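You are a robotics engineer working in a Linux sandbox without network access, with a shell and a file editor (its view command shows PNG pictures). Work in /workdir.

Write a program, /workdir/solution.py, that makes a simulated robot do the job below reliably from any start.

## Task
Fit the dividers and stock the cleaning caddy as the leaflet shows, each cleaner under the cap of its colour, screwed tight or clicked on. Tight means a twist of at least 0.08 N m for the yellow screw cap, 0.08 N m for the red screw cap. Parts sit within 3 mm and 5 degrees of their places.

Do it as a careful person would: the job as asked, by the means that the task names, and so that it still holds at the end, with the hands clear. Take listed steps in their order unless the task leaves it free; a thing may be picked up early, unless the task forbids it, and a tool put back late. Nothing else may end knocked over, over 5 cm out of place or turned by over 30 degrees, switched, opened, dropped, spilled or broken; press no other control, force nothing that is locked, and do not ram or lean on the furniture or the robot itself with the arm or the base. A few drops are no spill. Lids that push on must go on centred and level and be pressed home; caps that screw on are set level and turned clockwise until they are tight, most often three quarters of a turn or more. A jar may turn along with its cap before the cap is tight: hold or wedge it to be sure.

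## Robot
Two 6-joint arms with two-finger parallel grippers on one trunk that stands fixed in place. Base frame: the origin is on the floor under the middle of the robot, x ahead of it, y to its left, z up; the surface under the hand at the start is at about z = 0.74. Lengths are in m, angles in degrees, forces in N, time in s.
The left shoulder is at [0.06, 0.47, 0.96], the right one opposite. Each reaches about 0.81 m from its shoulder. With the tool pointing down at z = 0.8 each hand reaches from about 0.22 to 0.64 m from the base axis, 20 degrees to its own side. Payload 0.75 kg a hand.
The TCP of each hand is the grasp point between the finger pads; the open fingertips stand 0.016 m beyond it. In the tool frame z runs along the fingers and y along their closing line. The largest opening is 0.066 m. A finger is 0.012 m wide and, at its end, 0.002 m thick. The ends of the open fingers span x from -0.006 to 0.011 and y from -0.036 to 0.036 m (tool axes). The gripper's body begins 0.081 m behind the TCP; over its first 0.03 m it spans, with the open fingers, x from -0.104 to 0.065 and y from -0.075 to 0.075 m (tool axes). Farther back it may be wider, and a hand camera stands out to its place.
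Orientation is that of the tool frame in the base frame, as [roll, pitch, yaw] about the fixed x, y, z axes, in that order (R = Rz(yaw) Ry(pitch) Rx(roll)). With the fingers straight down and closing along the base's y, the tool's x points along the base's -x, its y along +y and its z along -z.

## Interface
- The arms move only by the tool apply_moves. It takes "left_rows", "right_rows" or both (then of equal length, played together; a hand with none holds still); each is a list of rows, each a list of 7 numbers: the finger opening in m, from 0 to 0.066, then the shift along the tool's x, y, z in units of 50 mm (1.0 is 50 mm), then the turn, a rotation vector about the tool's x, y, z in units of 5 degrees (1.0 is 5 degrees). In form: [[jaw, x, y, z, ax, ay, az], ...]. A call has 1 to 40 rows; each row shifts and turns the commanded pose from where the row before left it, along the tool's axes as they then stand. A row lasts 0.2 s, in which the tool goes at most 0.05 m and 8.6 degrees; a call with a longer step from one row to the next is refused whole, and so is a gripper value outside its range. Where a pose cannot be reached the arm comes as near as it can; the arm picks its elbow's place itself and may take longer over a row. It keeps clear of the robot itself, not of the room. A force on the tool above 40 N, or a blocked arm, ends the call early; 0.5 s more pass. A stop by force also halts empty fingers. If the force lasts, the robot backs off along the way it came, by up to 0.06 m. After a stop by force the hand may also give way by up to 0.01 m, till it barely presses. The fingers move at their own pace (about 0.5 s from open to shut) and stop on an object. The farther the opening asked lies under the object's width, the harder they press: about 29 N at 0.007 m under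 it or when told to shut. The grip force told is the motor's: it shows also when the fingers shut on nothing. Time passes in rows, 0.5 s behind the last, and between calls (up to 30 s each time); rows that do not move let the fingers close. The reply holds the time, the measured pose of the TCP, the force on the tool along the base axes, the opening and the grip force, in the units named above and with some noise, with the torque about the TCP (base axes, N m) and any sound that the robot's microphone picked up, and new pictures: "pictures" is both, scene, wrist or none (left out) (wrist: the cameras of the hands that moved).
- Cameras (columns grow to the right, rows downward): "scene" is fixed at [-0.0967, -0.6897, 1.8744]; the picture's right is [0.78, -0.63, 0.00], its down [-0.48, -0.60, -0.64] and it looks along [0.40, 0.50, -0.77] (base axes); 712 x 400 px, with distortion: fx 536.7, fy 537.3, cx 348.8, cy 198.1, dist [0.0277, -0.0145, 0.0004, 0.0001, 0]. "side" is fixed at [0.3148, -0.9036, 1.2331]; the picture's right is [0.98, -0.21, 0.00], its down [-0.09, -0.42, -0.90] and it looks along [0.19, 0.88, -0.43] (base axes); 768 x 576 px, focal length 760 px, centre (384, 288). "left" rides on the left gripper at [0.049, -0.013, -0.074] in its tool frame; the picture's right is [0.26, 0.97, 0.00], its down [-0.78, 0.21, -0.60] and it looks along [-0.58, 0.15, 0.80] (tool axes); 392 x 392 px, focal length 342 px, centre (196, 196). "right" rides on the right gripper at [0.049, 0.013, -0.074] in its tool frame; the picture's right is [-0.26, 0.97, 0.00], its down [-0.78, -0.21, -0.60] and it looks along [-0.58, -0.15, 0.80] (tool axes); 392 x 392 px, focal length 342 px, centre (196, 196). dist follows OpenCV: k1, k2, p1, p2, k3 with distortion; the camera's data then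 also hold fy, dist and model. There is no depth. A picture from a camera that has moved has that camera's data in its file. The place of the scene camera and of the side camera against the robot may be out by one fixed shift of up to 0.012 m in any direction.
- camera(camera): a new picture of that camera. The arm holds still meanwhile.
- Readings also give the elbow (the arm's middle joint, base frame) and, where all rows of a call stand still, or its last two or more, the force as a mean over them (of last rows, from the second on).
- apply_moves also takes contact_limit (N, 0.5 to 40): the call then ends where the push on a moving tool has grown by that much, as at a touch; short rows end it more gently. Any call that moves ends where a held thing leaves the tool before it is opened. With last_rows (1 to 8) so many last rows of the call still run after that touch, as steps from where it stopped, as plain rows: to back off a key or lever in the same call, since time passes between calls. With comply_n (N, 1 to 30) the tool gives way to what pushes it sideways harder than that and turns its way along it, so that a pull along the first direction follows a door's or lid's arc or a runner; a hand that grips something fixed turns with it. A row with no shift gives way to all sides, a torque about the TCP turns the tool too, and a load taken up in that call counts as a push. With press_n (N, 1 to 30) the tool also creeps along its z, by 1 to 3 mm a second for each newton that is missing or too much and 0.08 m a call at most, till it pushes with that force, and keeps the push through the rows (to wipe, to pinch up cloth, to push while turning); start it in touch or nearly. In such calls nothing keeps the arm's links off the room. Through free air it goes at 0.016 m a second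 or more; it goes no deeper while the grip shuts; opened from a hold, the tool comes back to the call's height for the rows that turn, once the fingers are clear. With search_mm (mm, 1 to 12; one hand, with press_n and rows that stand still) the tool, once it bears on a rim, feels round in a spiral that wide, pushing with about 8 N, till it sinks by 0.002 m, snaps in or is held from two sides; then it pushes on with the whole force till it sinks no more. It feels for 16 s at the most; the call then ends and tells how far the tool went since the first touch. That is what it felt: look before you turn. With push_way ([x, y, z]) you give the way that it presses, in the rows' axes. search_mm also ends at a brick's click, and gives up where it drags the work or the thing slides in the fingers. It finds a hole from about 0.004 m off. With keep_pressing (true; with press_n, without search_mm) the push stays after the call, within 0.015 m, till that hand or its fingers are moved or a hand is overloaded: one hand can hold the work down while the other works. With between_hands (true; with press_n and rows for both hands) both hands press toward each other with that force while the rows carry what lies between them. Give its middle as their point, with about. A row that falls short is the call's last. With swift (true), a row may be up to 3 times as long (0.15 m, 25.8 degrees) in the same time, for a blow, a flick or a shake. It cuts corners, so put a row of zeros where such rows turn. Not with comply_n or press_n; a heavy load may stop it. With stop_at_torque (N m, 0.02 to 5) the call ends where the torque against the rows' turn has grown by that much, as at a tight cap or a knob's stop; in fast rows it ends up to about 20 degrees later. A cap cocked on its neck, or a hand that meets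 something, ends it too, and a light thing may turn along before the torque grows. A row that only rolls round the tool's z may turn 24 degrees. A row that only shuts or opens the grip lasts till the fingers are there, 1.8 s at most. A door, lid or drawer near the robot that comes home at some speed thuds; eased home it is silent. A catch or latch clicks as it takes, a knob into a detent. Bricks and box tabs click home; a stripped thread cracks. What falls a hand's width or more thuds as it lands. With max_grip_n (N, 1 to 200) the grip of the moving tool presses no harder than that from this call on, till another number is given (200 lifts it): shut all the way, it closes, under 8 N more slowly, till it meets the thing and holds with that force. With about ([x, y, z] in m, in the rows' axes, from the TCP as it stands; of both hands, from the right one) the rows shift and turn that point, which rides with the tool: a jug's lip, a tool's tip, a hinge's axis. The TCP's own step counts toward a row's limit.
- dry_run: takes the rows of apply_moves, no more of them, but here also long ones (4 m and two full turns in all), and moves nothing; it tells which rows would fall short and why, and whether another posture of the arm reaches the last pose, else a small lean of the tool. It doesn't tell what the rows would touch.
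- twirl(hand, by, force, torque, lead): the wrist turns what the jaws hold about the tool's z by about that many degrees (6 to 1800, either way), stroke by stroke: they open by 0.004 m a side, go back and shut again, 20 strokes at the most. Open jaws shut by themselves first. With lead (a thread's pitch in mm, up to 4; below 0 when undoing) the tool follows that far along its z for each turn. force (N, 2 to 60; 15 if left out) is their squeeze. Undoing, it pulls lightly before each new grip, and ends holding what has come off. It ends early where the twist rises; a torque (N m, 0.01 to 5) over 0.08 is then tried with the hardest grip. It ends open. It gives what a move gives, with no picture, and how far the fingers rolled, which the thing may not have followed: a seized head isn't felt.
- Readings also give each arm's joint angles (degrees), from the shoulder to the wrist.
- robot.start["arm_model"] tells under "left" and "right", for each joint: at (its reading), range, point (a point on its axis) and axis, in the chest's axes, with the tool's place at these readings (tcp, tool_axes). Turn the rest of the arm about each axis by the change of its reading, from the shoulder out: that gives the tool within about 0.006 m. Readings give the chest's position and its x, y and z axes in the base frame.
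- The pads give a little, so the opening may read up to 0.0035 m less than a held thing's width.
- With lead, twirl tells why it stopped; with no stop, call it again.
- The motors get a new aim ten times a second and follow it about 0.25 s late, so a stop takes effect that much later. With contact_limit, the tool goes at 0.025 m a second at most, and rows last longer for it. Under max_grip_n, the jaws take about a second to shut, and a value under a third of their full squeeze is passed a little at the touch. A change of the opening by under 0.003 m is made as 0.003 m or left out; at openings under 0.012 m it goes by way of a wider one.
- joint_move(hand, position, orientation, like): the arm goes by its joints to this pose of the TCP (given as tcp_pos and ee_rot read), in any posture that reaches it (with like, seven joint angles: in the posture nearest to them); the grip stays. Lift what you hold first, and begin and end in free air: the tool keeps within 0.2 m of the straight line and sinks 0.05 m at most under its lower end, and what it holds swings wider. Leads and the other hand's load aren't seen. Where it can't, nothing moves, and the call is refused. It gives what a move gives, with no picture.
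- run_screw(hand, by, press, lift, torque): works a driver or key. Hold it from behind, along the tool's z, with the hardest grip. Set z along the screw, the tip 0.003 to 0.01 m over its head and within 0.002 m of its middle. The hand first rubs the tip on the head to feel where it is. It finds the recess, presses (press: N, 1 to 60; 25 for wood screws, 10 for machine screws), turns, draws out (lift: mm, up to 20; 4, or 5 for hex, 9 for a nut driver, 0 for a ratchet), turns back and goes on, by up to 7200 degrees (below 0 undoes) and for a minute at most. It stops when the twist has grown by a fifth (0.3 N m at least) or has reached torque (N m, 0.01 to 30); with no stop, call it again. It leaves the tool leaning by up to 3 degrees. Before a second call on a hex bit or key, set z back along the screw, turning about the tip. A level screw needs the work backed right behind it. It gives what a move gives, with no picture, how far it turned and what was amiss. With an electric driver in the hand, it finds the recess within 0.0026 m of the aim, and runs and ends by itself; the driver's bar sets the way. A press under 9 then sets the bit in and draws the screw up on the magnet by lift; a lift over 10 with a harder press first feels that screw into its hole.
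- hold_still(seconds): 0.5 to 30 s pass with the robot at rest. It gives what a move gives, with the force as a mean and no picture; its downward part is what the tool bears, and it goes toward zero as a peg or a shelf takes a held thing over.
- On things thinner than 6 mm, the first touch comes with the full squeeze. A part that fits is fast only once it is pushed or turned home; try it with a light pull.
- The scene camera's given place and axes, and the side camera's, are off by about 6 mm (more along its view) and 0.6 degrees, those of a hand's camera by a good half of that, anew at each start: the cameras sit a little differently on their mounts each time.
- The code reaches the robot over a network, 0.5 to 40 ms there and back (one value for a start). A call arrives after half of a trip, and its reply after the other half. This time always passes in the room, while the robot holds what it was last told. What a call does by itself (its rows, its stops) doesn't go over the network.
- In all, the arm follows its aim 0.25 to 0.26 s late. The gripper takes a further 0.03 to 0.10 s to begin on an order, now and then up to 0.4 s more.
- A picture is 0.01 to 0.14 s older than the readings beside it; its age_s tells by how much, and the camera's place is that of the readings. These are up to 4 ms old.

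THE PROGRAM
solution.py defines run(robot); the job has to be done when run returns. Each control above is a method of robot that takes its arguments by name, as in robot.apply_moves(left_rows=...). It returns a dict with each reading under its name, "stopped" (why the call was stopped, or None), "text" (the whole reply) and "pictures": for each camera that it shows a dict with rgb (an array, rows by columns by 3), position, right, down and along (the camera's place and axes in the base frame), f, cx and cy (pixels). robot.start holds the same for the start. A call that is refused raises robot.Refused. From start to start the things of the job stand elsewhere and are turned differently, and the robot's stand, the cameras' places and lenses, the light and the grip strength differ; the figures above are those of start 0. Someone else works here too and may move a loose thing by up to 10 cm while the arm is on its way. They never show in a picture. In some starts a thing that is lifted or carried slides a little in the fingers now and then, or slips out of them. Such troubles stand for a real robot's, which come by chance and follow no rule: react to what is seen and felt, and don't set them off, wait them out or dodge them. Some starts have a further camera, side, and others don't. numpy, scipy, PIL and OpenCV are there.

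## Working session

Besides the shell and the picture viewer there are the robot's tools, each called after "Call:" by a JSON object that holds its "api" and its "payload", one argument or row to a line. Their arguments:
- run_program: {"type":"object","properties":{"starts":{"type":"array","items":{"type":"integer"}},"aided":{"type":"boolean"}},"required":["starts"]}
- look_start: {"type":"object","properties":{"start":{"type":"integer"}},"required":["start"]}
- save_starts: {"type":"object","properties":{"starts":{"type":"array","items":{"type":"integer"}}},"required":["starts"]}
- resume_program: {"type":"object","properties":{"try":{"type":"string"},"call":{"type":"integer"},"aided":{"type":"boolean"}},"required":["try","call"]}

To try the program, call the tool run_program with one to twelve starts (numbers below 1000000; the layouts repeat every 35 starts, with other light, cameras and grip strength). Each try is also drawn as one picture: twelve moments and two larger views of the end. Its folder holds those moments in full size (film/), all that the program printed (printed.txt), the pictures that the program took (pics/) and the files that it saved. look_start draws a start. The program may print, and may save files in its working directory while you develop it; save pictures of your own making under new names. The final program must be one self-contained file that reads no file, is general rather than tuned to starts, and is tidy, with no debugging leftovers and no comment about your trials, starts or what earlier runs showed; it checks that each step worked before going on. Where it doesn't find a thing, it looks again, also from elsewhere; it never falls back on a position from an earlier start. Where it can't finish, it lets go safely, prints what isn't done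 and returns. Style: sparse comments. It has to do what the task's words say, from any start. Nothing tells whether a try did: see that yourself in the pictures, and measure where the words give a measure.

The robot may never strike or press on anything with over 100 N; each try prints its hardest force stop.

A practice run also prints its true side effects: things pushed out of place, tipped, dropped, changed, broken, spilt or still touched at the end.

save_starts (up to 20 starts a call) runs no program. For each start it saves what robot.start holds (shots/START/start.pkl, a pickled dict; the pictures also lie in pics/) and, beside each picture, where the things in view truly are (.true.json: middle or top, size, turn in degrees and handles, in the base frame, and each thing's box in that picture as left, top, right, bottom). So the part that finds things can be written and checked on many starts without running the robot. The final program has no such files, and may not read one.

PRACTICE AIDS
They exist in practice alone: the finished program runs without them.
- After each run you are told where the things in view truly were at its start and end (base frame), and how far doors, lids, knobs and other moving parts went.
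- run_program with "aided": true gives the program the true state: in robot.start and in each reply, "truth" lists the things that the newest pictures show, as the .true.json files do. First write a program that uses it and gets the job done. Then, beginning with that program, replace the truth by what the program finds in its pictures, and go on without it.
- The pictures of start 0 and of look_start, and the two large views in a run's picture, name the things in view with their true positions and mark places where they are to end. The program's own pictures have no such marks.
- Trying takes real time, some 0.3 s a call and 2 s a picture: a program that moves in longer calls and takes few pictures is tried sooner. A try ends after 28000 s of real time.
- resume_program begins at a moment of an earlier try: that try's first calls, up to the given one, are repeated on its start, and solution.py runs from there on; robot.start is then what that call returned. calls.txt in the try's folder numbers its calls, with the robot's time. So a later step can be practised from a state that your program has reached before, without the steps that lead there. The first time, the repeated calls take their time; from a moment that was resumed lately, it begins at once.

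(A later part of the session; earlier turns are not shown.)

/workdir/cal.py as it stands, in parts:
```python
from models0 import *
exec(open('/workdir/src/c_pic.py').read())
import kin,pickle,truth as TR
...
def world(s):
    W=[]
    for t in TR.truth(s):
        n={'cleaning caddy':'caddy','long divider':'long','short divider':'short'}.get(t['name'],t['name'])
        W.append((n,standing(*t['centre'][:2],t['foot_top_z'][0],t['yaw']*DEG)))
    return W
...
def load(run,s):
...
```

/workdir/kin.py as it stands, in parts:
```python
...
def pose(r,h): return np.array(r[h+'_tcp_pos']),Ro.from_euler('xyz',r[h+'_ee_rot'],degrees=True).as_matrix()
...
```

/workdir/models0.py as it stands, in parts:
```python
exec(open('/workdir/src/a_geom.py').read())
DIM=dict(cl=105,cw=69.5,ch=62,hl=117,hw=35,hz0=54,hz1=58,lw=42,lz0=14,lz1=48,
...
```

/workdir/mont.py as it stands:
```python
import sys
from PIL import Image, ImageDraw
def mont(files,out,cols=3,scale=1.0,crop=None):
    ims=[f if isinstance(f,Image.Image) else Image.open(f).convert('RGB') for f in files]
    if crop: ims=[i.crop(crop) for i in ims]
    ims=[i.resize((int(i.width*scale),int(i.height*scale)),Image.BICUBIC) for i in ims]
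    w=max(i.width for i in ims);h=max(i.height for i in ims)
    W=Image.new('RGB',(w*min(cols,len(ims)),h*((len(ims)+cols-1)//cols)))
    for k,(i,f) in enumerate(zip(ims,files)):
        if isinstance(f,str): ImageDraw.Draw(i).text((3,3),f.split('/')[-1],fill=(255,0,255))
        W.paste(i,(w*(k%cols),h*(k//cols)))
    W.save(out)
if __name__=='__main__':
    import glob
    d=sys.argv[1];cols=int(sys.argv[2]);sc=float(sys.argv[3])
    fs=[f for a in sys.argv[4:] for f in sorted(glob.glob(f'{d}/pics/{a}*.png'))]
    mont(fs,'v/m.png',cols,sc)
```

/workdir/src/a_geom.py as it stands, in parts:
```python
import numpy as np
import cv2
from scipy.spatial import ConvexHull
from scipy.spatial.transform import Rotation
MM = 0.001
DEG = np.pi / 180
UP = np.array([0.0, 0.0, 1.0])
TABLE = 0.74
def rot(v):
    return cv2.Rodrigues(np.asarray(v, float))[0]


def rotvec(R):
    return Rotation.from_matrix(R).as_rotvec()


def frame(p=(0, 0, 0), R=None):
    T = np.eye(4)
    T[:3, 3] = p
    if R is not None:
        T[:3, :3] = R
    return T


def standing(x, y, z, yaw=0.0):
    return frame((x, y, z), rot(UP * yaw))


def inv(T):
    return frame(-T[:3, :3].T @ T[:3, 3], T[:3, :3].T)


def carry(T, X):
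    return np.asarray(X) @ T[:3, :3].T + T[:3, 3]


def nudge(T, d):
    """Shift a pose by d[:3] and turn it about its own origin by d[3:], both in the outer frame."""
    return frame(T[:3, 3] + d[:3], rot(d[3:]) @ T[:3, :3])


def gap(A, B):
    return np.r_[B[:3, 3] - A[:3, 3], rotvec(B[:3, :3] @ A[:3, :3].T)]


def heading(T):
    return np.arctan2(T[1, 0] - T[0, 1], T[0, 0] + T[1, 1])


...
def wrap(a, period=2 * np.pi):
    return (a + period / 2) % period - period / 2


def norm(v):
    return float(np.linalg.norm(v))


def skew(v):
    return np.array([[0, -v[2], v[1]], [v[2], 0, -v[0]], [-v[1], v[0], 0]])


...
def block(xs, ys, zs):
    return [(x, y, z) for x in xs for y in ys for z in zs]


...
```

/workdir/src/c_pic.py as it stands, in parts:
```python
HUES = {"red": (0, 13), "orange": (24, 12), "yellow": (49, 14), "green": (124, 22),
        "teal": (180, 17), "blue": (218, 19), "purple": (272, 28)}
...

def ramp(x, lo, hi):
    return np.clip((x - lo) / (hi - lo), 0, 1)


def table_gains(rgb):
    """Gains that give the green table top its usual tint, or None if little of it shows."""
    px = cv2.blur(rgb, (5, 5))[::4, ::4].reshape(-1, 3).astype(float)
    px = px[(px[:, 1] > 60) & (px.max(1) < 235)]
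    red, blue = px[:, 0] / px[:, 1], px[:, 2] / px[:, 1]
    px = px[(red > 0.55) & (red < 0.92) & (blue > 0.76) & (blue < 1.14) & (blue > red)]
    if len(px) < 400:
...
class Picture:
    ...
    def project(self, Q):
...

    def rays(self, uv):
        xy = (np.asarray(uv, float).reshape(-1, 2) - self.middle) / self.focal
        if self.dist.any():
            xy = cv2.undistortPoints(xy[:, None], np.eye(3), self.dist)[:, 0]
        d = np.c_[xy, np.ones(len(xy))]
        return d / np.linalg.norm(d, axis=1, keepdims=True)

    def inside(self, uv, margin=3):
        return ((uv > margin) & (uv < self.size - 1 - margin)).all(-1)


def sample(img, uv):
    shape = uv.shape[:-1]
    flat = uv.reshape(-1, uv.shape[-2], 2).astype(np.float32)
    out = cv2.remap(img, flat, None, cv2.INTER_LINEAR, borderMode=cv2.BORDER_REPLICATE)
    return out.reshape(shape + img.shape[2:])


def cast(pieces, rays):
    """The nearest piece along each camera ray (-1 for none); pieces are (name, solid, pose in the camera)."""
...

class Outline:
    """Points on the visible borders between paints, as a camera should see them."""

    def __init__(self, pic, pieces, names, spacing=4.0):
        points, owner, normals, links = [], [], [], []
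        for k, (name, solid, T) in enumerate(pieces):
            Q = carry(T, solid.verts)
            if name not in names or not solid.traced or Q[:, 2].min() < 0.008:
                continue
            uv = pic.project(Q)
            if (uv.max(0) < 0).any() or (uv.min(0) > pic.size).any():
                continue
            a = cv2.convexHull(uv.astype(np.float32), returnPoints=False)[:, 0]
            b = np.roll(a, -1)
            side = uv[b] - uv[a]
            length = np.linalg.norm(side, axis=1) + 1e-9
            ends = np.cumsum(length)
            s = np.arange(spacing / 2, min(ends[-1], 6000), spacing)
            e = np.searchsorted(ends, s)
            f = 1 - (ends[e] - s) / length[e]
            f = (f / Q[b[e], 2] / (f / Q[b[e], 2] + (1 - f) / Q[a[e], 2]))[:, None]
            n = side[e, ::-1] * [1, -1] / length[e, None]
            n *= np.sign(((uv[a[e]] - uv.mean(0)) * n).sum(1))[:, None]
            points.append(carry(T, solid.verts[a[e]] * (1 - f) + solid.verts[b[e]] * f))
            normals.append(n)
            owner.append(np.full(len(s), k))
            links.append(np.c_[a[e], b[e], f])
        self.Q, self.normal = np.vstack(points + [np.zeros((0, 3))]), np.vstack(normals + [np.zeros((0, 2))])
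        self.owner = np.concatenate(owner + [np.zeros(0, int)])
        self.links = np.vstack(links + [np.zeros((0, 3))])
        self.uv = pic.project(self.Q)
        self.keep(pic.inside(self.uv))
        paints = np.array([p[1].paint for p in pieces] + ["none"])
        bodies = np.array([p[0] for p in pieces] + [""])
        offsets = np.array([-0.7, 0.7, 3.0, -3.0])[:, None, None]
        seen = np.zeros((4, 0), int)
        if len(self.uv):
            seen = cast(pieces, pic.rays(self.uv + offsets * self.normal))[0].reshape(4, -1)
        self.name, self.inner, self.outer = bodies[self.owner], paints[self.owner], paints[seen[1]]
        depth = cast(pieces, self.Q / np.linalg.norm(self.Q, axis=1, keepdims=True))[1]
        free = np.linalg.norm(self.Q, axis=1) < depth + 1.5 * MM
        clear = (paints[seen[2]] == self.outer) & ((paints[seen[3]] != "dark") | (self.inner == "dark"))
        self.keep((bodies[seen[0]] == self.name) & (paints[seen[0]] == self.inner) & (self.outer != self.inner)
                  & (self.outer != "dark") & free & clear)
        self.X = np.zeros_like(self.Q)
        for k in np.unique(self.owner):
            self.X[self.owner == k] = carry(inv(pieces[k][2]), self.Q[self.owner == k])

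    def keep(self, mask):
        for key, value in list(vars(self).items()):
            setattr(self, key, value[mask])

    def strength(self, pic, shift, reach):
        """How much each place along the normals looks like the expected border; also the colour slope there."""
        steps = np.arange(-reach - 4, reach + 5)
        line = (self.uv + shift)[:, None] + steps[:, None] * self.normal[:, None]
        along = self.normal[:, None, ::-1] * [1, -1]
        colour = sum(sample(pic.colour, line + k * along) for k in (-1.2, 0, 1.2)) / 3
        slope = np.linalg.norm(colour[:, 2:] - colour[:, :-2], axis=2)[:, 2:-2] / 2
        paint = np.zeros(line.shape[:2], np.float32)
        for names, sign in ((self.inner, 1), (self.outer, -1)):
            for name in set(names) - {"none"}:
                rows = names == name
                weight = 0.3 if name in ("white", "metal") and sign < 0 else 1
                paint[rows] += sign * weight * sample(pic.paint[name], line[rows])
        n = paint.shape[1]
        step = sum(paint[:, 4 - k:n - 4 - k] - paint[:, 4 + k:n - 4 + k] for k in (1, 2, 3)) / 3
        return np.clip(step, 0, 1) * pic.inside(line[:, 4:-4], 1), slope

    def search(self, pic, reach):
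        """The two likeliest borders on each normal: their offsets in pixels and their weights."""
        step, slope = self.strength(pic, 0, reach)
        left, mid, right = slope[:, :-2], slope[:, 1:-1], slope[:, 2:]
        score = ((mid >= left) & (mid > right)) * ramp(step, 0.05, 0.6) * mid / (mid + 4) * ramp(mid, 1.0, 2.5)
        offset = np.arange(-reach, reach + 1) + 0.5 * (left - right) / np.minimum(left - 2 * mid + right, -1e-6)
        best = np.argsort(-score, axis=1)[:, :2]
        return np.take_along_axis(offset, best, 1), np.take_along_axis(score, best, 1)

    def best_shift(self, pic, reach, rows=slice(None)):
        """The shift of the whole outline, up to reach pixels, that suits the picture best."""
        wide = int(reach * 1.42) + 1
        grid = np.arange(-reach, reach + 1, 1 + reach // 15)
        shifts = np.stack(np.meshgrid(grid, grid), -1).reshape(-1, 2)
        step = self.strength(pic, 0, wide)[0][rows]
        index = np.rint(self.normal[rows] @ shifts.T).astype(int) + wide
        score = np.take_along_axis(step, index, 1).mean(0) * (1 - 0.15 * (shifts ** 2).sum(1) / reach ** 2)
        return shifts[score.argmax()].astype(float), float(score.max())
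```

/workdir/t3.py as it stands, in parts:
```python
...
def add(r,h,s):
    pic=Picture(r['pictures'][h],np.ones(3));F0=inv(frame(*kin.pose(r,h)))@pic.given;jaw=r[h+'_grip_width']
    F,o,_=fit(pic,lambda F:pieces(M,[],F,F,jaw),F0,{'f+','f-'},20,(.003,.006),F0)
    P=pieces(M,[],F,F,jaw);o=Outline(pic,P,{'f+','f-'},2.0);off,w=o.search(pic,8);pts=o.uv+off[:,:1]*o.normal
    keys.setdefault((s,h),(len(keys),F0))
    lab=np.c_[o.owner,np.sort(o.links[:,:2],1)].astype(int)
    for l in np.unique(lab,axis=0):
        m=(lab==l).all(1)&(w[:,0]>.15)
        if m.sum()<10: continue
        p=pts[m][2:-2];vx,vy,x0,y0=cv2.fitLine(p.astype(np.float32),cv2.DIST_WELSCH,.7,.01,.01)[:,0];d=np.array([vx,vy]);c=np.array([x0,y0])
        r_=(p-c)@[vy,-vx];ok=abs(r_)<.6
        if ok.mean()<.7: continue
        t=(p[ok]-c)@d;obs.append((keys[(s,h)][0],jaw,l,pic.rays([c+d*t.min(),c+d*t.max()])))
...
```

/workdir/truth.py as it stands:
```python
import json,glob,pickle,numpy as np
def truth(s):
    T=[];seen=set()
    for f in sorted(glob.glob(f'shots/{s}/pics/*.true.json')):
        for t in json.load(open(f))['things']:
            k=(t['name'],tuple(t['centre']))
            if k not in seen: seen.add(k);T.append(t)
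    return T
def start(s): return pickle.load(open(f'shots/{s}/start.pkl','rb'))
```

```bash
cd /workdir && python3 - <<'E'
import re
s=open('src/a_geom.py').read()
s=s.replace("from scipy.spatial import ConvexHull","from scipy.linalg import block_diag\nfrom scipy.spatial import ConvexHull").replace("import numpy as np\nimport cv2\n","from collections import namedtuple\nfrom functools import lru_cache\nfrom itertools import product\n\nimport cv2\nimport numpy as np\n")
s=s.replace('''def skew(v):''','''def ramp(x, lo, hi):
    return np.clip((x - lo) / (hi - lo), 0, 1)


def spread(side, height, lean, yaw):
    """Standard deviations of a pose, from mm and degrees."""
    return np.array([side * MM, side * MM, height * MM, lean * DEG, lean * DEG, yaw * DEG])


def skew(v):''')
open('src/a_geom.py','w').write(s)
s=open('src/b_things.py').read().replace("def finger_shapes","@lru_cache(maxsize=None)\ndef finger_shapes");open('src/b_things.py','w').write(s)
s=open('src/c_pic.py').read()
s=s.replace('''def ramp(x, lo, hi):
    return np.clip((x - lo) / (hi - lo), 0, 1)


''','')
s=s[:s.index('class Outline:')]+'''class Outline:
    """Points on the visible borders of one thing, as a camera should see them."""

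    def __init__(self, pic, thing, T, others):
        pieces = [(thing.name, solid, T) for solid in thing.solids] + others
        rims = [self.rim(pic, solid, T, k) for k, solid in enumerate(thing.solids) if solid.traced]
        rim = np.vstack(rims)
        self.X, self.normal, self.owner = rim[:, :3], rim[:, 3:5], rim[:, 5].astype(int)
        self.follow(pic, T)
        self.keep(pic.inside(self.uv))
        if not len(self.uv):
            return
        paints = np.array([p[1].paint for p in pieces] + ["none"])
        own = np.arange(len(pieces) + 1) < len(thing.solids)
        probes = pic.rays(self.uv + np.array([-0.7, 0.7, 3.0, -3.0])[:, None, None] * self.normal)
        distance = np.linalg.norm(self.Q, axis=1)
        which, depth = cast(pieces, np.vstack([probes, self.Q / distance[:, None]]))
        within, beside, beyond, deeper = which.reshape(5, -1)[:4]
        self.inner, self.outer = paints[self.owner], paints[beside]
        self.keep(own[within] & (paints[within] == self.inner) & (self.outer != self.inner) & (self.outer != "dark")
                  & (distance < depth[-len(distance):] + 1.5 * MM) & (paints[beyond] == self.outer)
                  & ((paints[deeper] != "dark") | (self.inner == "dark")))

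    @staticmethod
    def rim(pic, solid, T, owner):
        Q = carry(T, solid.verts)
        if Q[:, 2].min() < 0.008:
            return np.zeros((0, 6))
        uv = pic.project(Q)
        a = cv2.convexHull(uv.astype(np.float32), returnPoints=False)[:, 0]
        b = np.roll(a, -1)
        side = uv[b] - uv[a]
        length = np.linalg.norm(side, axis=1) + 1e-9
        ends = np.cumsum(length)
        s = np.arange(2, min(ends[-1], 6000), 4)
        e = np.searchsorted(ends, s)
        f = 1 - (ends[e] - s) / length[e]
        f = (f / Q[b[e], 2] / (f / Q[b[e], 2] + (1 - f) / Q[a[e], 2]))[:, None]
        normal = side[e, ::-1] * [1, -1] / length[e, None]
        normal *= np.sign(((uv[a[e]] - uv.mean(0)) * normal).sum(1))[:, None]
        return np.c_[solid.verts[a[e]] * (1 - f) + solid.verts[b[e]] * f, normal, np.full(len(s), owner)]

    def keep(self, mask):
        for key, value in list(vars(self).items()):
            setattr(self, key, value[mask])

    def follow(self, pic, T):
        self.Q = carry(T, self.X)
        self.uv = pic.project(self.Q)
        self.flow = pic.flow(self.Q, T[:3, 3])

    def contrast(self, pic, inside, outside, rows=slice(None)):
        """How well the paints at these pairs of places suit the borders; one row for each point."""
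        total = np.zeros(inside.shape[:2], np.float32)
        for names, sign in ((self.inner[rows], 1), (self.outer[rows], -1)):
            for name in set(names) - {"none"}:
                at = names == name
                weight = 0.3 if name in ("white", "metal") and sign < 0 else 1
                total[at] += sign * weight * (sample(pic.paint[name], inside[at]) - sample(pic.paint[name], outside[at]))
        return np.clip(total, 0, 1) * pic.inside(inside, 0) * pic.inside(outside, 0)

    def align(self, pic, S):
        """A rough change of pose, drawn from the covariance S, that lays the outline on the paint."""
        rows = slice(None, None, 1 + len(self.uv) // 90)
        flow, uv, normal = self.flow[rows], self.uv[rows, None], self.normal[rows, None]
        rng, root = np.random.default_rng(0), np.linalg.cholesky(S)
        mean, scatter = np.zeros(6), 1.4 * np.eye(6)
        for _ in range(5):
            draws = mean + np.vstack([np.zeros(6), rng.normal(size=(500, 6))]) @ scatter.T
            moved = (flow @ root @ draws.T).transpose(0, 2, 1)
            reach = np.clip(0.5 * moved.std(1).mean(), 2, 8)
            at = uv + moved
            score = sum(self.contrast(pic, at - d * normal, at + d * normal, rows).mean(0) for d in (reach, reach / 2))
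            best = draws[np.argsort(0.006 * (draws ** 2).sum(1) - score)[:25]]
            mean = best.mean(0)
            scatter = np.linalg.cholesky(np.cov(best.T) + 0.12 * scatter @ scatter.T)
        return root @ best[:5].mean(0)

    def search(self, pic, reach):
        """The two likeliest borders on each normal: their offsets in pixels and their weights."""
        line = self.uv[:, None] + np.arange(-reach - 3, reach + 4)[:, None] * self.normal[:, None]
        along = self.normal[:, None, ::-1] * [1, -1]
        colour = sum(sample(pic.colour, line + k * along) for k in (-1.2, 0, 1.2)) / 3
        slope = np.linalg.norm(colour[:, 3:-1] - colour[:, 1:-3], axis=2) / 2
        n = line.shape[1]
        step = sum(self.contrast(pic, line[:, 3 - k:n - 3 - k], line[:, 3 + k:n - 3 + k]) for k in (2, 3)) / 2
        left, mid, right = slope[:, :-2], slope[:, 1:-1], slope[:, 2:]
        score = ((mid >= left) & (mid > right)) * ramp(step, 0.05, 0.6) * mid / (mid + 4) * ramp(mid, 1.0, 2.5)
        offset = np.arange(-reach, reach + 1) + 0.5 * (left - right) / np.minimum(left - 2 * mid + right, -1e-6)
        best = np.argsort(-score, axis=1)[:, :2]
        return np.take_along_axis(offset, best, 1), np.take_along_axis(score, best, 1)


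Fit = namedtuple("Fit", "step information share points")


def trace(pic, thing, start, S, others, within=None):
    """Fit a thing's outline from the pose start, known to the covariance S; within limits its shift in pixels."""
    outline = Outline(pic, thing, start, others)
    if len(outline.uv) < 14:
        return None
    T, search = start, S
    if within:
        flow = outline.flow.mean(0)
        search = S - S @ flow.T @ np.linalg.solve(flow @ S @ flow.T + within ** 2 * np.eye(2), flow @ S)
    if np.einsum("nij,jk,nik->n", outline.flow, search, outline.flow).mean() > 2.5 ** 2:
        T = nudge(start, outline.align(pic, search))
        outline = Outline(pic, thing, T, others)
    # the seventh unknown is how far blur swells the outline
    prior = block_diag(np.linalg.inv(S), 1 / 0.35 ** 2)
    for reach, width in ((7, 3.0), (5, 1.6), (3, 0.9), (3, 0.7)):
        if width == 0.9 and norm(gap(start, T) * [1, 1, 1, 0.1, 0.1, 0.1]) > 2 * MM:
            outline = Outline(pic, thing, T, others)
        n = len(outline.uv)
        if n < 14:
            return None
        offsets, scores = outline.search(pic, reach)
        J = np.c_[np.einsum("ni,nij->nj", outline.normal, outline.flow), np.ones(n)]
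        so_far, step = np.r_[gap(start, T), 0], np.zeros(7)
        variance = (0.5 * width) ** 2 * max(1, n / 30)
        for _ in range(4):
            miss = offsets - (J @ step)[:, None]
            weights = scores / (1 + (miss / width) ** 2) ** 2
            pick = np.arange(n), weights.argmax(1)
            H = J.T @ (J * weights[pick][:, None]) / variance
            step = np.linalg.solve(H + prior, J.T @ (weights * offsets)[pick] / variance - prior @ so_far)
        T = nudge(T, step[:6])
        outline.follow(pic, T)
    good = ((np.abs(miss) < 1.1) & (scores > 0.08)).any(1)
    information = H[:6, :6] - np.outer(H[:6, 6], H[6, :6]) / (H[6, 6] + prior[6, 6])
    return Fit(gap(start, T), information, good.mean(), n)
'''
s=s.replace('''    def rays(self, uv):''','''    def flow(self, Q, centre):
        """How the points' pixels move with a shift of their thing and a turn about its centre."""
        shift = np.zeros((len(Q), 2, 3))
        shift[:, 0, 0], shift[:, 1, 1], shift[:, :, 2] = 1, 1, -Q[:, :2] / Q[:, 2:]
        shift *= self.focal[:, None] / Q[:, 2, None, None]
        return np.concatenate([shift, np.cross((Q - centre)[:, None], shift)], axis=2)

    def rays(self, uv):''')
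open('src/c_pic.py','w').write(s)
E
cat > src/d_belief.py <<'E'
def lever(R, p):
    """Maps a shift, and a turn about p, both in the axes R, to a twist about the base origin."""
    return np.block([[R, skew(p) @ R], [np.zeros((3, 3)), R]])


class Belief:
    """A Kalman filter over the errors of both arms, of their cameras and of every thing's pose."""

    def __init__(self):
        self.P, self.members = np.zeros((0, 0)), []

    def enrol(self, member, sigmas):
        first = len(self.P)
        self.P = block_diag(self.P, np.diag(sigmas ** 2))
        self.members.append(member)
        return np.arange(first, len(self.P))

    def fade(self, slots, keep, sigmas):
        self.P[slots] *= keep
        self.P[:, slots] *= keep
        self.P[slots, slots] += sigmas ** 2

    def between(self, camera, node):
        """The node's pose in the camera, how the errors bear on it, and its covariance."""
        C, T = camera.where(), node.where()
        G = np.linalg.solve(lever(C[:3, :3], T[:3, 3]), node.jacobian() - camera.jacobian())
        return inv(C) @ T, G, G @ self.P @ G.T + np.diag(spread(0.1, 0.1, 0.05, 0.05) ** 2)

    def fuse(self, G, S, fit):
        PG, H = self.P @ G.T, fit.information
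        change = PG @ np.linalg.solve(S, fit.step)
        self.P -= PG @ np.linalg.solve(np.eye(6) + H @ S, H) @ PG.T
        self.P = (self.P + self.P.T) / 2
        for member in self.members:
            member.correct(change[member.slots])


class Node:
    """An estimated pose, held in the frame of the hand or thing that carries it."""

    def __init__(self, belief, name, solids=(), pose=None, parent=None, sigmas=np.zeros(6)):
        self.belief, self.name, self.solids, self.pose, self.parent = belief, name, solids, pose, parent
        self.slots = belief.enrol(self, sigmas)

    def where(self):
        return self.pose if self.parent is None else self.parent.where() @ self.pose

    def jacobian(self):
        J = np.zeros((6, len(self.belief.P))) if self.parent is None else self.parent.jacobian()
        axes = np.eye(3) if self.parent is None else self.parent.where()[:3, :3]
        J[:, self.slots] += lever(axes, self.where()[:3, 3])
        return J

    def correct(self, change):
        if self.pose is not None:
            self.pose = nudge(self.pose, change)

    def loosen(self, sigmas):
        self.belief.fade(self.slots, 1, sigmas)

    def put(self, pose, sigmas, parent=None):
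        self.pose, self.parent = pose, parent
        self.belief.fade(self.slots, 0, sigmas)

    def hand_to(self, parent):
        T, J, P = self.where(), self.jacobian(), self.belief.P
        if parent is None:
            M = np.linalg.solve(lever(np.eye(3), T[:3, 3]), J)
        else:
            M = np.linalg.solve(lever(parent.where()[:3, :3], T[:3, 3]), J - parent.jacobian())
            T = inv(parent.where()) @ T
        P[self.slots] = M @ P
        P[:, self.slots] = P @ M.T
        self.pose, self.parent = T, parent


class Thing(Node):
    def __init__(self, belief, name, kind, paint, solids):
        super().__init__(belief, name, solids)
        self.kind, self.paint = kind, paint
        corners = np.vstack([solid.verts for solid in solids])
        self.half, self.height = corners.max(0)[:2], corners[:, 2].max()
        self.middle = UP * self.height / 2
        self.radius = np.linalg.norm(corners - self.middle, axis=1).max()

    def centre(self):
        return carry(self.where(), self.middle)

    def top(self):
        return carry(self.where(), UP * self.height)
E
cat > src/e_arm.py <<'E'
UPPER, FORE, HAND, CROOK = 0.3, 0.3, 0.1997, 0.06
LOWEST = np.array([-170, -60, 19, -150, 14, -168]) * DEG
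HIGHEST = np.array([170, 66, 150, 150, 120, 168]) * DEG
FRICTION = np.array([0.15, 0.9, 0.6, 0.2, 0.3, 0.15]) * DEG
ARM_ERRORS = np.r_[np.array([1.5, 1.5, 1.5, 3, 3, 3]) * DEG, spread(4, 4, 0.5, 0.5)]
WOBBLE = spread(0.8, 0.8, 0.2, 0.2)
MOUNT_ERRORS = spread(3, 3, 0.4, 0.4)


def about(axis, angle):
    return rot(np.eye(3)[axis] * angle)


def pointing(yaw, lean=0.0, roll=0.0):
    """Tool axes, fingers down: lean swings them toward yaw, about their closing line; roll swings them leftward."""
    return about(2, yaw) @ about(0, roll) @ about(1, -lean) @ np.diag([-1.0, 1, -1])


class Arm:
    """One arm: its kinematics, the errors of its readings, and the aim that its motors hold."""

    def __init__(self, belief, name, start):
        self.belief, self.name, self.side = belief, name, 1 if name == "right" else -1
        self.shoulder = np.round(np.add(start["chest position"], start["arm_model"][name]["point"][1]), 3)
        self.errors, self.sag = np.zeros(18), np.zeros(6)
        self.slots = belief.enrol(self, np.r_[ARM_ERRORS, WOBBLE])
        self.read, self.held = self.reading(start), None
        self.sense(start)
        self.aim, self.jaw = self.read, self.width
        self.gains = table_gains(start["pictures"][name]["rgb"])
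        mount = inv(self.read) @ Picture(start["pictures"][name], np.ones(3)).given
        self.camera = Node(belief, name + " camera", pose=mount, parent=self, sigmas=MOUNT_ERRORS)
        self.fingers = Node(belief, name + " fingers", pose=np.eye(4), parent=self)

    def reading(self, reply):
        turn = Rotation.from_euler("xyz", reply[self.name + "_ee_rot"], degrees=True)
        return frame(reply[self.name + "_tcp_pos"], turn.as_matrix())

    def sense(self, reply):
        read = self.reading(reply)
        keep = self.likeness(read)
        self.errors[12:] *= keep
        self.belief.fade(self.slots[12:], keep, WOBBLE * np.sqrt(1 - keep ** 2) * (2 if self.held else 1))
        self.belief.fade(self.slots[:6], 1, np.full(6, 0.03 * DEG) * np.sqrt(1 - keep ** 2))
        coarse = np.radians(reply[self.name + "_joint angles"])[[0, 1, 3, 4, 5, 6]]
        fine = self.solve(read)
        self.q = fine if fine is not None and np.abs(fine - coarse).max() < 1.5 * DEG else coarse
        self.read, self.width = read, reply[self.name + "_grip_width"]
        self.squeeze, self.force = reply[self.name + "_grasp_force"], np.array(reply[self.name + "_contact_force"])

    def likeness(self, T):
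        d = gap(self.read, T)
        return np.exp(-(norm(d[:3]) + 0.2 * norm(d[3:])) / 0.25)

    def chain(self, q):
        """The tool's pose, and a point and the axis of each joint."""
        s = self.side
        waist = about(2, s * q[0])
        upper = waist @ about(1, q[1])
        fore = upper @ about(1, q[2] - np.pi / 2)
        rolled = fore @ about(0, s * q[3])
        hand = rolled @ about(1, q[4]) @ about(0, s * q[5])
        elbow = self.shoulder + upper @ (CROOK, 0, UPPER)
        wrist = elbow + FORE * fore[:, 0]
        points = np.array([self.shoulder, self.shoulder, elbow, wrist, wrist, wrist])
        axes = np.array([s * UP, waist[:, 1], waist[:, 1], s * fore[:, 0], rolled[:, 1], s * hand[:, 0]])
        return frame(wrist + HAND * hand[:, 0], hand @ about(1, np.pi / 2)), points, axes

    def solve(self, T):
        w = T[:3, 3] - HAND * T[:3, 2] - self.shoulder
        d, upper, crook = norm(w), np.hypot(CROOK, UPPER), np.arctan2(CROOK, UPPER)
        if not 0.1 < d < upper + FORE:
            return None
        waist = np.arctan2(w[1], w[0])
        shoulder = np.arccos(w[2] / d) - np.arccos((upper ** 2 + d * d - FORE ** 2) / (2 * upper * d)) - crook
        elbow = np.pi - np.arccos((upper ** 2 + FORE ** 2 - d * d) / (2 * upper * FORE)) + crook
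        M = (about(2, waist) @ about(1, shoulder + elbow - np.pi / 2)).T @ T[:3, :3] @ about(1, -np.pi / 2)
        return np.array([self.side * waist, shoulder, elbow, self.side * np.arctan2(M[1, 0], -M[2, 0]),
                         np.arccos(np.clip(M[0, 0], -1, 1)), self.side * np.arctan2(M[0, 1], M[0, 2])])

    def stand(self):
        return nudge(frame(self.shoulder), self.errors[6:12]) @ frame(-self.shoulder)

    def where(self):
        return nudge(self.stand() @ self.chain(self.q + self.errors[:6])[0], self.errors[12:])

    def joints(self, T, margin=0.0):
        """The joint readings at which the tool truly is at T, or None if that is out of range."""
        q = self.solve(inv(self.stand()) @ nudge(T, -self.errors[12:] * self.likeness(T)))
        if q is None:
            return None
        q = q - self.errors[:6]
        return q if (q > LOWEST + margin).all() and (q < HIGHEST - margin / 2).all() else None

    def jacobian(self):
        T, points, axes = self.chain(self.q + self.errors[:6])
        J = np.zeros((6, len(self.belief.P)))
        J[:, self.slots] = np.hstack([np.vstack([np.cross(points, axes).T, axes.T]),
                                      lever(np.eye(3), self.shoulder), lever(np.eye(3), T[:3, 3])])
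        return J

    def correct(self, change):
        self.errors += change

    def rest(self, q):
        """The middle of the band, about their aim, in which friction lets the joints come to rest."""
        T, points, _ = self.chain(q)
        out = np.hypot(*(points[3] - self.shoulder)[:2])
        return np.array([0, 1.15 * out, -0.27, 0, 0.17, 0]) * DEG + self.sag

    def rows(self, path):
        """Rows that lead the joints along a path; the aim runs ahead of them by their friction."""
        rows, last, self.way = [], self.q, np.zeros(6)
        for q in path:
            self.way = np.clip(self.way + (q - last) / (0.1 * DEG), -1, 1)
            aim = self.chain(np.maximum(q - self.rest(q) + self.way * FRICTION, LOWEST - 3 * DEG))[0]
            step = inv(self.aim) @ aim
            shift, turn = step[:3, 3], rotvec(step[:3, :3])
            parts = int(max(norm(shift) / 0.048, norm(turn) / (8.3 * DEG))) + 1
            for k in range(parts):
                rows.append([self.jaw, *(rot(-turn * k / parts) @ shift / parts / 0.05), *(turn / parts / (5 * DEG))])
            self.aim, last = aim, q
        return rows

    def learn(self, before):
        """Follow the band's middle from where the joints came to rest after a free move."""
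        aimed = self.solve(self.aim)
        if aimed is not None:
            off = wrap(self.q - aimed) - self.rest(self.q)
            moved = (self.q - before) * np.sign(self.way) > 0.15 * DEG
            beyond = off - np.clip(off, -FRICTION - 0.1 * DEG, FRICTION + 0.1 * DEG)
            self.sag += np.where(moved, 0.5 * (off + np.sign(self.way) * FRICTION - beyond), 0) + beyond
E
cat > src/f_scene.py <<'E'
GOOD_FIT = 0.42


class Scene:
    """The things of the job, and what the hands' cameras tell about them."""

    def __init__(self, start):
        belief = self.belief = Belief()
        self.left, self.right = Arm(belief, "left", start), Arm(belief, "right", start)
        self.arms = (self.left, self.right)
        self.caddy = Thing(belief, "caddy", "caddy", "white", caddy_shape())
        self.dividers = [Thing(belief, "long divider", "divider", "teal", long_shape())] + [
            Thing(belief, f"short divider {k}", "divider", "teal", short_shape()) for k in (1, 2)]
        self.cleaners = [Thing(belief, f"{colour} {kind}", kind, colour, CLEANER_SHAPES[kind](colour))
                         for colour, kind, _, _ in STOCK]
        self.caps = [Thing(belief, f"{colour} cap", "cap", colour, cap_shape(colour, *CAP_SIZES[kind]))
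                     for colour, kind, _, _ in STOCK]
        self.things = [self.caddy] + self.dividers + self.cleaners + self.caps

    def known(self):
        return [thing for thing in self.things if thing.pose is not None]

    def picture(self, arm, data):
        if arm.gains is None:
            arm.gains = table_gains(data["rgb"])
        return Picture(data, np.ones(3) if arm.gains is None else arm.gains)

    def pieces(self, C, without=None, toward=None):
        """The solids that a camera at C may see; with toward, only those in line with that thing."""
        back, pieces = inv(C), []
        for thing in self.known():
            T = back @ thing.where()
            if thing is not without and (toward is None or self.in_line(C[:3, 3], thing, toward)):
                pieces += [(thing.name, solid, T) for solid in thing.solids]
        for arm in self.arms:
            T = back @ arm.where()
            if arm.fingers is not without:
                own = norm(C[:3, 3] - arm.camera.where()[:3, 3]) < MM
                solids = finger_shapes(round(arm.width, 4), False) + ([] if own else GRIPPER)
                pieces += [(arm.name, solid, T) for solid in solids]
        return pieces

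    @staticmethod
    def in_line(eye, a, b):
        u, v = a.centre() - eye, b.centre() - eye
        apart = np.arccos(np.clip(u @ v / norm(u) / norm(v), -1, 1))
        return apart < np.arcsin(min(1, a.radius / norm(u))) + np.arcsin(min(1, b.radius / norm(v))) + 0.1

    def fit(self, arm, pic, node, within=None):
        T, G, S = self.belief.between(arm.camera, node)
        others = self.pieces(arm.camera.where(), node, node if node in self.things else None)
        return G, S, trace(pic, node, T, S, others, within)

    def fit_fingers(self, arm, pic):
        arm.fingers.solids = finger_shapes(round(arm.width, 4), True)
        return self.fit(arm, pic, arm.fingers)

    def in_view(self, arm, pic, thing):
        Q = carry(inv(arm.camera.where()), thing.centre())
        margin = thing.radius / max(Q[2], 0.05) * pic.focal[0] * 0.7
        return Q[2] > 0.03 and norm(Q) < 0.65 and pic.inside(pic.project(Q[None]), -margin)[0]

    def observe(self, arm, pic, things):
        """Refine the things' poses from a picture; returns the share of each one's outline that was found."""
        shares = {}
        for thing in things:
            if thing.pose is None or not self.in_view(arm, pic, thing):
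                continue
            G, S, fit = self.fit(arm, pic, thing)
            if fit is None:
                continue
            if fit.share < 0.6 and fit.points > 30:
                saved = self.belief.P.copy()
                thing.loosen(spread(6, 6, 5, 5) if thing.parent in self.arms else spread(6, 1, 0.5, 4))
                wider = self.fit(arm, pic, thing)
                if wider[2] and wider[2].share > max(0.5, fit.share + 0.15) and wider[2].points > 0.6 * fit.points:
                    G, S, fit = wider
                else:
                    self.belief.P = saved
            if fit.share > GOOD_FIT:
                self.belief.fuse(G, S, fit)
            shares[thing] = fit.share
        return shares

    @staticmethod
    def on_level(C, pic, uv, z):
        rays = pic.rays(uv) @ C[:3, :3].T
        return C[:3, 3] + rays * ((z - C[2, 3]) / np.minimum(rays[:, 2], -0.05))[:, None]

    @staticmethod
    def silhouette(C, pic, thing, paint, grow=0):
        mask, T = np.zeros(pic.rgb.shape[:2], np.uint8), inv(C) @ thing.where()
        for solid in thing.solids:
            Q = carry(T, solid.verts)
            if solid.paint == paint and Q[:, 2].min() > 0.01:
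                cv2.fillConvexPoly(mask, cv2.convexHull(np.rint(pic.project(Q)).astype(np.int32)), 1)
        return cv2.dilate(mask, np.ones((2 * grow + 1,) * 2, np.uint8)) > 0

    def blobs(self, C, pic, thing):
        """Patches of the thing's paint that no known thing accounts for."""
        mask = pic.paint[thing.paint] > 0.5
        for other in self.known():
            if other is not thing and any(solid.paint == thing.paint for solid in other.solids):
                mask &= ~self.silhouette(C, pic, other, thing.paint, 3)
        count, labels, stats, _ = cv2.connectedComponentsWithStats(mask.astype(np.uint8), connectivity=4)
        return [np.argwhere(labels == k)[:, ::-1] for k in range(1, count) if stats[k, cv2.CC_STAT_AREA] > 120]

    def blob_guesses(self, C, pic, thing):
        foot = TABLE + TRAY
        for blob in self.blobs(C, pic, thing):
            points = self.on_level(C, pic, blob, foot + 0.55 * thing.height)[:, :2]
            centre, yaws = points.mean(0), [0.0]
            if thing.kind == "divider":
                along = np.linalg.eigh(np.cov(points.T))[1][:, 1]
                ends = np.percentile((points - centre) @ along, [1, 99])
                if not 0.55 < np.ptp(ends) / (2 * thing.half[0]) < 1.35:
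                    continue
                centre, yaws = centre + along * ends.mean(), [np.arctan2(along[1], along[0])]
            elif thing.kind == "bottle":
                yaws = np.radians([0, 30, -30])
            if 0.15 < centre[0] < (0.77 if thing.kind == "divider" else 0.72) and abs(centre[1]) < 0.65:
                for yaw in yaws:
                    yield standing(*centre, foot, yaw), blob

    def caddy_guesses(self, C, pic):
        """Slide the rim's shape, at many headings, over a map of all that is not table."""
        pitch, corner = 4 * MM, np.array([0.05, -0.6])
        cells = np.stack(np.meshgrid(np.arange(190), np.arange(300), indexing="ij"), -1)
        Q = carry(inv(C), np.dstack([corner + cells * pitch, np.full(cells.shape[:2], TABLE + CADDY_RIM)]))
        uv = pic.project(np.maximum(Q, (-9, -9, 0.01)).reshape(-1, 3)).reshape(cells.shape)
        solid = pic.paint["white"]
        if any(thing.parent is self.caddy for thing in self.known()):
            solid = np.max([solid] + [pic.paint[name] for name in HUES], axis=0)
        seen = pic.inside(uv) * (1 - sample(pic.paint["dark"], uv))
        top = (seen * (sample(solid, uv) - 0.5)).astype(np.float32)
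        offsets = np.stack(np.meshgrid(*[np.arange(-38, 39) * pitch] * 2, indexing="ij"), -1)
        peaks = []
        for yaw in np.radians(np.arange(0, 180, 10)):
            out = (np.abs(offsets @ about(2, yaw)[:2, :2]) - (0.105, 0.069)).max(-1)
            inner, ring = out < 0, (out > 0.008) & (out < 0.032)
            score = cv2.filter2D(top, -1, inner / inner.sum() - ring / ring.sum(), borderType=cv2.BORDER_CONSTANT)
            score[int((0.68 - corner[0]) / pitch):] = -1
            cell = np.unravel_index(score.argmax(), score.shape)
            peaks.append((score.max(), standing(*(corner + np.array(cell) * pitch), TABLE, yaw)))
        peaks.sort(key=lambda peak: -peak[0])
        return [(T, None) for score, T in peaks[:4] if score > 0.3]

    def find(self, arm, pic, thing):
        """Search a picture for a thing, wherever it may stand."""
        C, best = arm.camera.where(), None
        before, saved = (thing.pose, thing.parent), self.belief.P.copy()
        sigmas = {"caddy": spread(50, 0.2, 0.1, 8), "divider": spread(50, 1, 0.7, 8),
                  "bottle": spread(50, 1.5, 0.2, 12)}.get(thing.kind, spread(50, 2, 0.2, 0.5))
        guesses = self.caddy_guesses(C, pic) if thing is self.caddy else list(self.blob_guesses(C, pic, thing))
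        for T, blob in guesses:
            thing.put(T, sigmas)
            if blob is not None and not 0.2 < len(blob) / (self.silhouette(C, pic, thing, thing.paint).sum() + 1) < 1.8:
                continue
            G, S, fit = self.fit(arm, pic, thing, within=12)
            if fit is None or fit.points < 25:
                continue
            merit = fit.share
            if blob is not None:
                thing.pose = C @ nudge(inv(C) @ T, fit.step)
                merit *= self.silhouette(C, pic, thing, thing.paint, 2)[blob[:, 1], blob[:, 0]].mean() ** 2
            if merit > (best[0] if best else 0.45):
                best = merit, T, G, S, fit
        if best is None:
            (thing.pose, thing.parent), self.belief.P = before, saved
            return False
        thing.put(best[1], sigmas)
        self.belief.fuse(*best[2:])
        return True

    def label_side(self, arm, pic):
        """+1 if the picture shows the label where the caddy's pose has it, -1 if opposite, 0 if it cannot tell."""
        C, T = arm.camera.where(), self.caddy.where()
        for side in (1, -1):
            patch = carry(T, MM * np.array(block(np.arange(-38, 39, 4), (-69.5 * side,), np.arange(20, 45, 4))))
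            sight = C[:3, 3] - patch.mean(0)
            if -side * T[:3, 1] @ sight < 0.17 * norm(sight):
                continue
            Q = carry(inv(C), patch)
            distance = np.linalg.norm(Q, axis=1)
            uv = pic.project(Q)
            shown = pic.inside(uv) & (cast(self.pieces(C), Q / distance[:, None])[1] > distance - 3 * MM)
            if shown.mean() > 0.35:
                teal, white = (sample(pic.paint[name], uv[None, shown]).mean() for name in ("teal", "white"))
                return side if teal > 0.25 else -side if teal < 0.04 and white > 0.5 else 0
        return 0
E
cat > build.py <<'E'
import glob,sys
def source(files=None):
    return '\n\n'.join(open(f).read().rstrip()+'\n' for f in sorted(glob.glob('/workdir/src/*.py')))
if __name__=='__main__':
    s=source()
    for extra in sys.argv[1:]: s+='\n\n'+open(extra).read()
    open('/workdir/solution.py','w').write(s);compile(s,'solution.py','exec');print(len(s.split('\n')),'lines')
E
cat > lib.py <<'E'
import glob,pickle,time,sys
for _f in sorted(glob.glob('/workdir/src/*.py')): exec(compile(open(_f).read(),_f,'exec'))
import truth as TR
from PIL import Image
from mont import mont
np.set_printoptions(suppress=True,linewidth=200,formatter={'float':lambda x:'%6.2f'%x})
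U=np.repeat([MM,DEG],3)
def tname(n):
    w=n.split()
    if n=='cleaning caddy': return 'caddy'
    if w[-1] in('cap','lid'): return w[0]+' cap'
    return n
def true_pose(things,thing):
    c=[t for t in things if thing.name.startswith(tname(t['name']))]
    if not c: return None
    t=min(c,key=lambda t:np.linalg.norm(np.array(t['centre'])-thing.centre()))
    return t
def errs(sc,things):
    for th in sc.known():
        t=true_pose(things,th)
        if t is None: continue
        per={'caddy':np.pi,'divider':np.pi,'bottle':np.pi/2}.get(th.kind)
        print('   %-16s'%th.name,(th.centre()-t['centre'])/MM,'%5.1f'%(wrap(heading(th.where())-t['yaw']*DEG,per)/DEG if per else 0),'sd',np.sqrt(np.diag(sc.belief.P)[th.slots])/U)
def overlay(sc,arm,pic,scale=1.5,things=None):
    im=cv2.resize(pic.rgb,None,fx=scale,fy=scale,interpolation=cv2.INTER_CUBIC);C=arm.camera.where()
    arm.fingers.solids=finger_shapes(round(arm.width,4),True)
    for th in (things or sc.known())+[arm.fingers]:
        if th.pose is None: continue
        o=Outline(pic,th,inv(C)@th.where(),sc.pieces(C,th))
        if len(o.uv)==0: continue
        off,w=o.search(pic,3);good=((abs(off)<1.1)&(w>.08)).any(1)
        for uv,g in zip(o.uv,good): cv2.circle(im,tuple(int(x) for x in ((uv+.5)*scale-.5)*8),8,(255,0,255) if g else (0,255,255),-1,8,3)
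    return Image.fromarray(im)
E
cat > t8.py <<'E'
from lib import *
L=pickle.load(open('runs/005_start30/log.pkl','rb'));sc=Scene(L[0][2]);ims=[]
for k,(h,c,r) in enumerate(L):
    for arm in sc.arms: arm.sense(r)
    for arm in sc.arms:
        if arm.name not in r['pictures']: continue
        t=time.time();pic=sc.picture(arm,r['pictures'][arm.name])
        G,S,f=sc.fit_fingers(arm,pic)
        if f and f.share>.5: sc.belief.fuse(G,S,f)
        sh=sc.observe(arm,pic,sc.known());t1=time.time()
        new=[th.name for th in sc.things if th.pose is None and sc.find(arm,pic,th)]
        print(k,arm.name,'fingers %.2f'%f.share,{th.name[:9]:round(float(s),2) for th,s in sh.items()},'new',new,'%.1f %.1f'%(t1-t,time.time()-t1),sc.label_side(arm,pic) if sc.caddy.pose is not None else '')
        ims.append(overlay(sc,arm,pic,1))
errs(sc,TR.truth(30))
for arm in sc.arms: print(arm.errors/np.r_[[DEG]*6,U,U],arm.camera.pose[:3,3]/MM)
mont(ims[:20],'v/m.png',5)
E
python3 t8.py
```

```text
0 left fingers 0.97 {} new ['yellow cap', 'blue cap', 'orange cap', 'green cap', 'purple cap'] 0.0 0.3 
0 right fingers 0.97 {} new ['caddy', 'blue can'] 0.1 0.2 -1
2 right fingers 0.76 {'blue can': 0.68} new ['orange can', 'green shaker', 'purple shaker', 'red bottle'] 0.1 0.2 0
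3 right fingers 0.99 {'blue can': 0.68, 'orange ca': 0.77, 'green sha': 0.85, 'purple sh': 0.82, 'red bottl': 0.8} new ['yellow bottle'] 0.1 0.1 0
4 right fingers 0.94 {'yellow bo': 0.94, 'blue can': 0.68, 'orange ca': 0.74, 'green sha': 0.7, 'purple sh': 0.71, 'red bottl': 0.81} new [] 0.1 0.0 0
5 right fingers 0.95 {'caddy': 1.0, 'yellow bo': 0.61, 'blue can': 0.51, 'orange ca': 0.56, 'green sha': 0.58, 'purple sh': 0.59, 'red bottl': 0.62} new [] 0.2 0.0 0
6 right fingers 0.94 {'caddy': 0.74, 'yellow bo': 0.66, 'blue can': 0.51, 'orange ca': 0.63, 'green sha': 0.52, 'purple sh': 0.58, 'red bottl': 0.65} new [] 0.1 0.0 0
7 right fingers 0.97 {'caddy': 0.84, 'yellow bo': 0.79, 'blue can': 0.48, 'orange ca': 0.69, 'green sha': 0.81, 'purple sh': 0.55, 'red bottl': 0.83} new [] 0.1 0.0 0
8 right fingers 0.99 {'caddy': 0.98, 'yellow bo': 0.8, 'blue can': 0.63, 'orange ca': 0.77, 'green sha': 0.76, 'purple sh': 0.84, 'red bottl': 0.8} new ['long divider'] 0.1 0.1 0
10 right fingers 0.99 {'caddy': 0.99, 'long divi': 0.8, 'blue cap': 1.0, 'purple ca': 0.91} new [] 0.1 0.0 0
11 right fingers 0.97 {'caddy': 0.98, 'long divi': 0.81, 'blue cap': 0.97, 'purple ca': 0.93} new [] 0.1 0.0 0
12 right fingers 0.99 {'caddy': 0.93, 'long divi': 0.78, 'blue cap': 1.0, 'orange ca': 0.96, 'green cap': 0.88, 'purple ca': 0.95} new [] 0.1 0.0 0
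13 right fingers 0.99 {'caddy': 0.97, 'long divi': 0.74, 'blue cap': 0.97, 'orange ca': 1.0, 'green cap': 1.0, 'purple ca': 0.86} new ['short divider 1', 'short divider 2'] 0.1 0.1 0
14 right fingers 0.99 {'caddy': 0.85, 'long divi': 0.85, 'short div': 0.83, 'blue cap': 1.0, 'orange ca': 0.94, 'green cap': 0.96, 'purple ca': 0.94} new [] 0.1 0.0 0
15 right fingers 0.89 {'caddy': 0.54, 'long divi': 0.95, 'short div': 0.89, 'blue cap': 1.0, 'green cap': 1.0} new [] 0.1 0.0 -1
16 right fingers 0.96 {'caddy': 0.55, 'blue can': 0.26} new [] 0.1 0.0 -1
17 right fingers 0.98 {'caddy': 0.61, 'long divi': 0.93, 'blue cap': 0.97} new [] 0.1 0.0 -1
18 right fingers 0.89 {'caddy': 0.58, 'purple sh': 0.98} new [] 0.1 0.0 0
20 left fingers 0.98 {'long divi': 0.98, 'short div': 0.79, 'blue cap': 0.98, 'orange ca': 1.0, 'green cap': 0.9, 'purple ca': 1.0} new ['red cap'] 0.1 0.0 0
21 left fingers 0.95 {'long divi': 0.96, 'short div': 0.89, 'blue cap': 0.89, 'orange ca': 0.93, 'green cap': 0.77, 'red cap': 1.0} new [] 0.1 0.0 0
22 left fingers 0.94 {'long divi': 0.95, 'short div': 0.87, 'blue cap': 0.91, 'orange ca': 1.0, 'green cap': 0.88, 'red cap': 1.0} new [] 0.1 0.0 0
23 left fingers 0.93 {'long divi': 0.95, 'short div': 1.0, 'blue cap': 1.0, 'orange ca': 1.0, 'green cap': 0.97, 'purple ca': 1.0, 'red cap': 1.0} new [] 0.1 0.0 0
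24 left fingers 0.82 {'long divi': 0.92, 'short div': 0.85, 'blue cap': 1.0, 'orange ca': 1.0, 'green cap': 0.94, 'purple ca': 0.77} new [] 0.1 0.0 0
25 left fingers 0.91 {'long divi': 0.84, 'short div': 0.94, 'yellow ca': 0.15, 'blue cap': 1.0, 'orange ca': 0.98, 'green cap': 0.96, 'purple ca': 0.9, 'red cap': 1.0} new [] 0.1 0.0 0
26 left fingers 0.81 {'long divi': 0.98, 'short div': 0.96, 'yellow ca': 1.0, 'blue cap': 0.96, 'orange ca': 0.98, 'green cap': 0.92, 'purple ca': 0.76, 'red cap': 1.0} new [] 0.1 0.0 0
27 left fingers 0.88 {'long divi': 0.99, 'short div': 1.0, 'yellow ca': 0.45, 'blue cap': 0.96, 'orange ca': 0.95, 'green cap': 0.92, 'purple ca': 0.63, 'red cap': 1.0} new [] 0.1 0.0 0
28 left fingers 0.97 {'caddy': 0.88, 'long divi': 0.96, 'short div': 1.0, 'blue cap': 0.98, 'orange ca': 0.82, 'green cap': 0.96, 'purple ca': 0.88, 'red cap': 1.0} new [] 0.1 0.0 0
29 left fingers 0.99 {'caddy': 0.59, 'long divi': 1.0, 'short div': 0.87, 'blue cap': 1.0, 'orange ca': 0.97, 'green cap': 0.98, 'purple ca': 0.98, 'red cap': 1.0} new [] 0.1 0.0 0
30 left fingers 0.96 {'caddy': 0.48, 'short div': 0.74, 'blue cap': 0.98, 'orange ca': 0.87, 'green cap': 0.95, 'purple ca': 0.76, 'red cap': 1.0} new [] 0.1 0.0 0
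31 left fingers 0.99 {'caddy': 0.63, 'short div': 0.66, 'blue cap': 0.98, 'orange ca': 0.95, 'green cap': 0.85, 'purple ca': 0.91, 'red cap': 0.86} new [] 0.1 0.0 0
32 left fingers 0.99 {'caddy': 0.68, 'yellow bo': 0.59, 'blue can': 0.75, 'orange ca': 0.62, 'green sha': 0.54, 'purple sh': 0.82, 'red bottl': 0.77, 'blue cap': 0.91} new [] 0.1 0.0 0
33 left fingers 0.97 {'caddy': 0.43, 'yellow bo': 0.71, 'blue can': 0.79, 'orange ca': 0.59, 'green sha': 0.86, 'purple sh': 0.86, 'red bottl': 0.92} new [] 0.1 0.0 -1
34 left fingers 0.99 {'caddy': 0.54, 'yellow bo': 0.63, 'blue can': 0.79, 'orange ca': 0.63, 'green sha': 0.75, 'purple sh': 0.91, 'red bottl': 0.93, 'blue cap': 0.95} new [] 0.1 0.0 -1
35 left fingers 0.91 {'caddy': 0.59, 'blue can': 0.81, 'orange ca': 0.7, 'purple sh': 0.93, 'blue cap': 1.0} new [] 0.1 0.0 -1
   caddy            [ -3.79 -12.36   0.21]  -2.0 sd [  2.84   3.01   0.18   0.06   0.07   0.14]
   long divider     [  6.37 -17.18  -0.37]  -1.9 sd [  2.87   3.15   0.35   0.09   0.15   0.15]
   short divider 1  [  6.13 -14.49   0.21]  -2.0 sd [  2.86   3.07   0.31   0.11   0.11   0.15]
   short divider 2  [  6.37 -15.81   0.03]  -2.0 sd [  2.86   3.11   0.36   0.18   0.23   0.18]
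   yellow bottle    [-15.51 -11.95  -0.62]  -2.2 sd [  3.04   2.99   0.43   0.09   0.09   0.21]
   blue can         [-10.54 -11.99   0.14]   0.0 sd [  2.92   2.99   0.30   0.13   0.11   0.48]
   orange can       [-12.91 -15.16  -0.42]   0.0 sd [  2.97   3.07   0.36   0.09   0.10   0.49]
   green shaker     [-15.32 -15.22  -0.89]   0.0 sd [  3.04   3.07   0.43   0.10   0.11   0.49]
   purple shaker    [-10.37 -15.09  -0.25]   0.0 sd [  2.92   3.07   0.30   0.11   0.10   0.48]
   red bottle       [-13.10 -11.83  -0.25]  -2.0 sd [  2.97   2.99   0.35   0.10   0.09   0.22]
   yellow cap       [ 12.09  -6.59  -4.80]   0.0 sd [  2.95   2.99   1.14   0.20   0.20   0.50]
   blue cap         [  3.03 -12.39   0.36]   0.0 sd [  2.84   3.02   0.25   0.12   0.13   0.41]
   orange cap       [  8.69  -9.66   0.50]   0.0 sd [  2.90   2.97   0.38   0.14   0.12   0.42]
   green cap        [  5.91 -12.40   0.85]   0.0 sd [  2.86   3.02   0.31   0.15   0.15   0.44]
   purple cap       [  3.25  -9.82   0.79]   0.0 sd [  2.84   2.96   0.28   0.15   0.15   0.43]
   red cap          [  8.68 -12.34   1.04]   0.0 sd [  2.89   3.02   0.37   0.17   0.17   0.47]
[  2.50   0.22  -0.48  -3.90   0.96  -0.36  15.80  -2.83   1.37   0.31   0.23  -0.27  -0.09  -0.02   0.06   0.00   0.02   0.00] [ 50.05 -10.03 -77.82]
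[ -1.66   0.01   0.05  -0.01  -0.20  -4.91 -15.87   2.43  -1.21   0.03  -0.05  -0.18   0.00  -0.00   0.00   0.00  -0.00   0.00] [ 46.83  12.41 -73.39]
```

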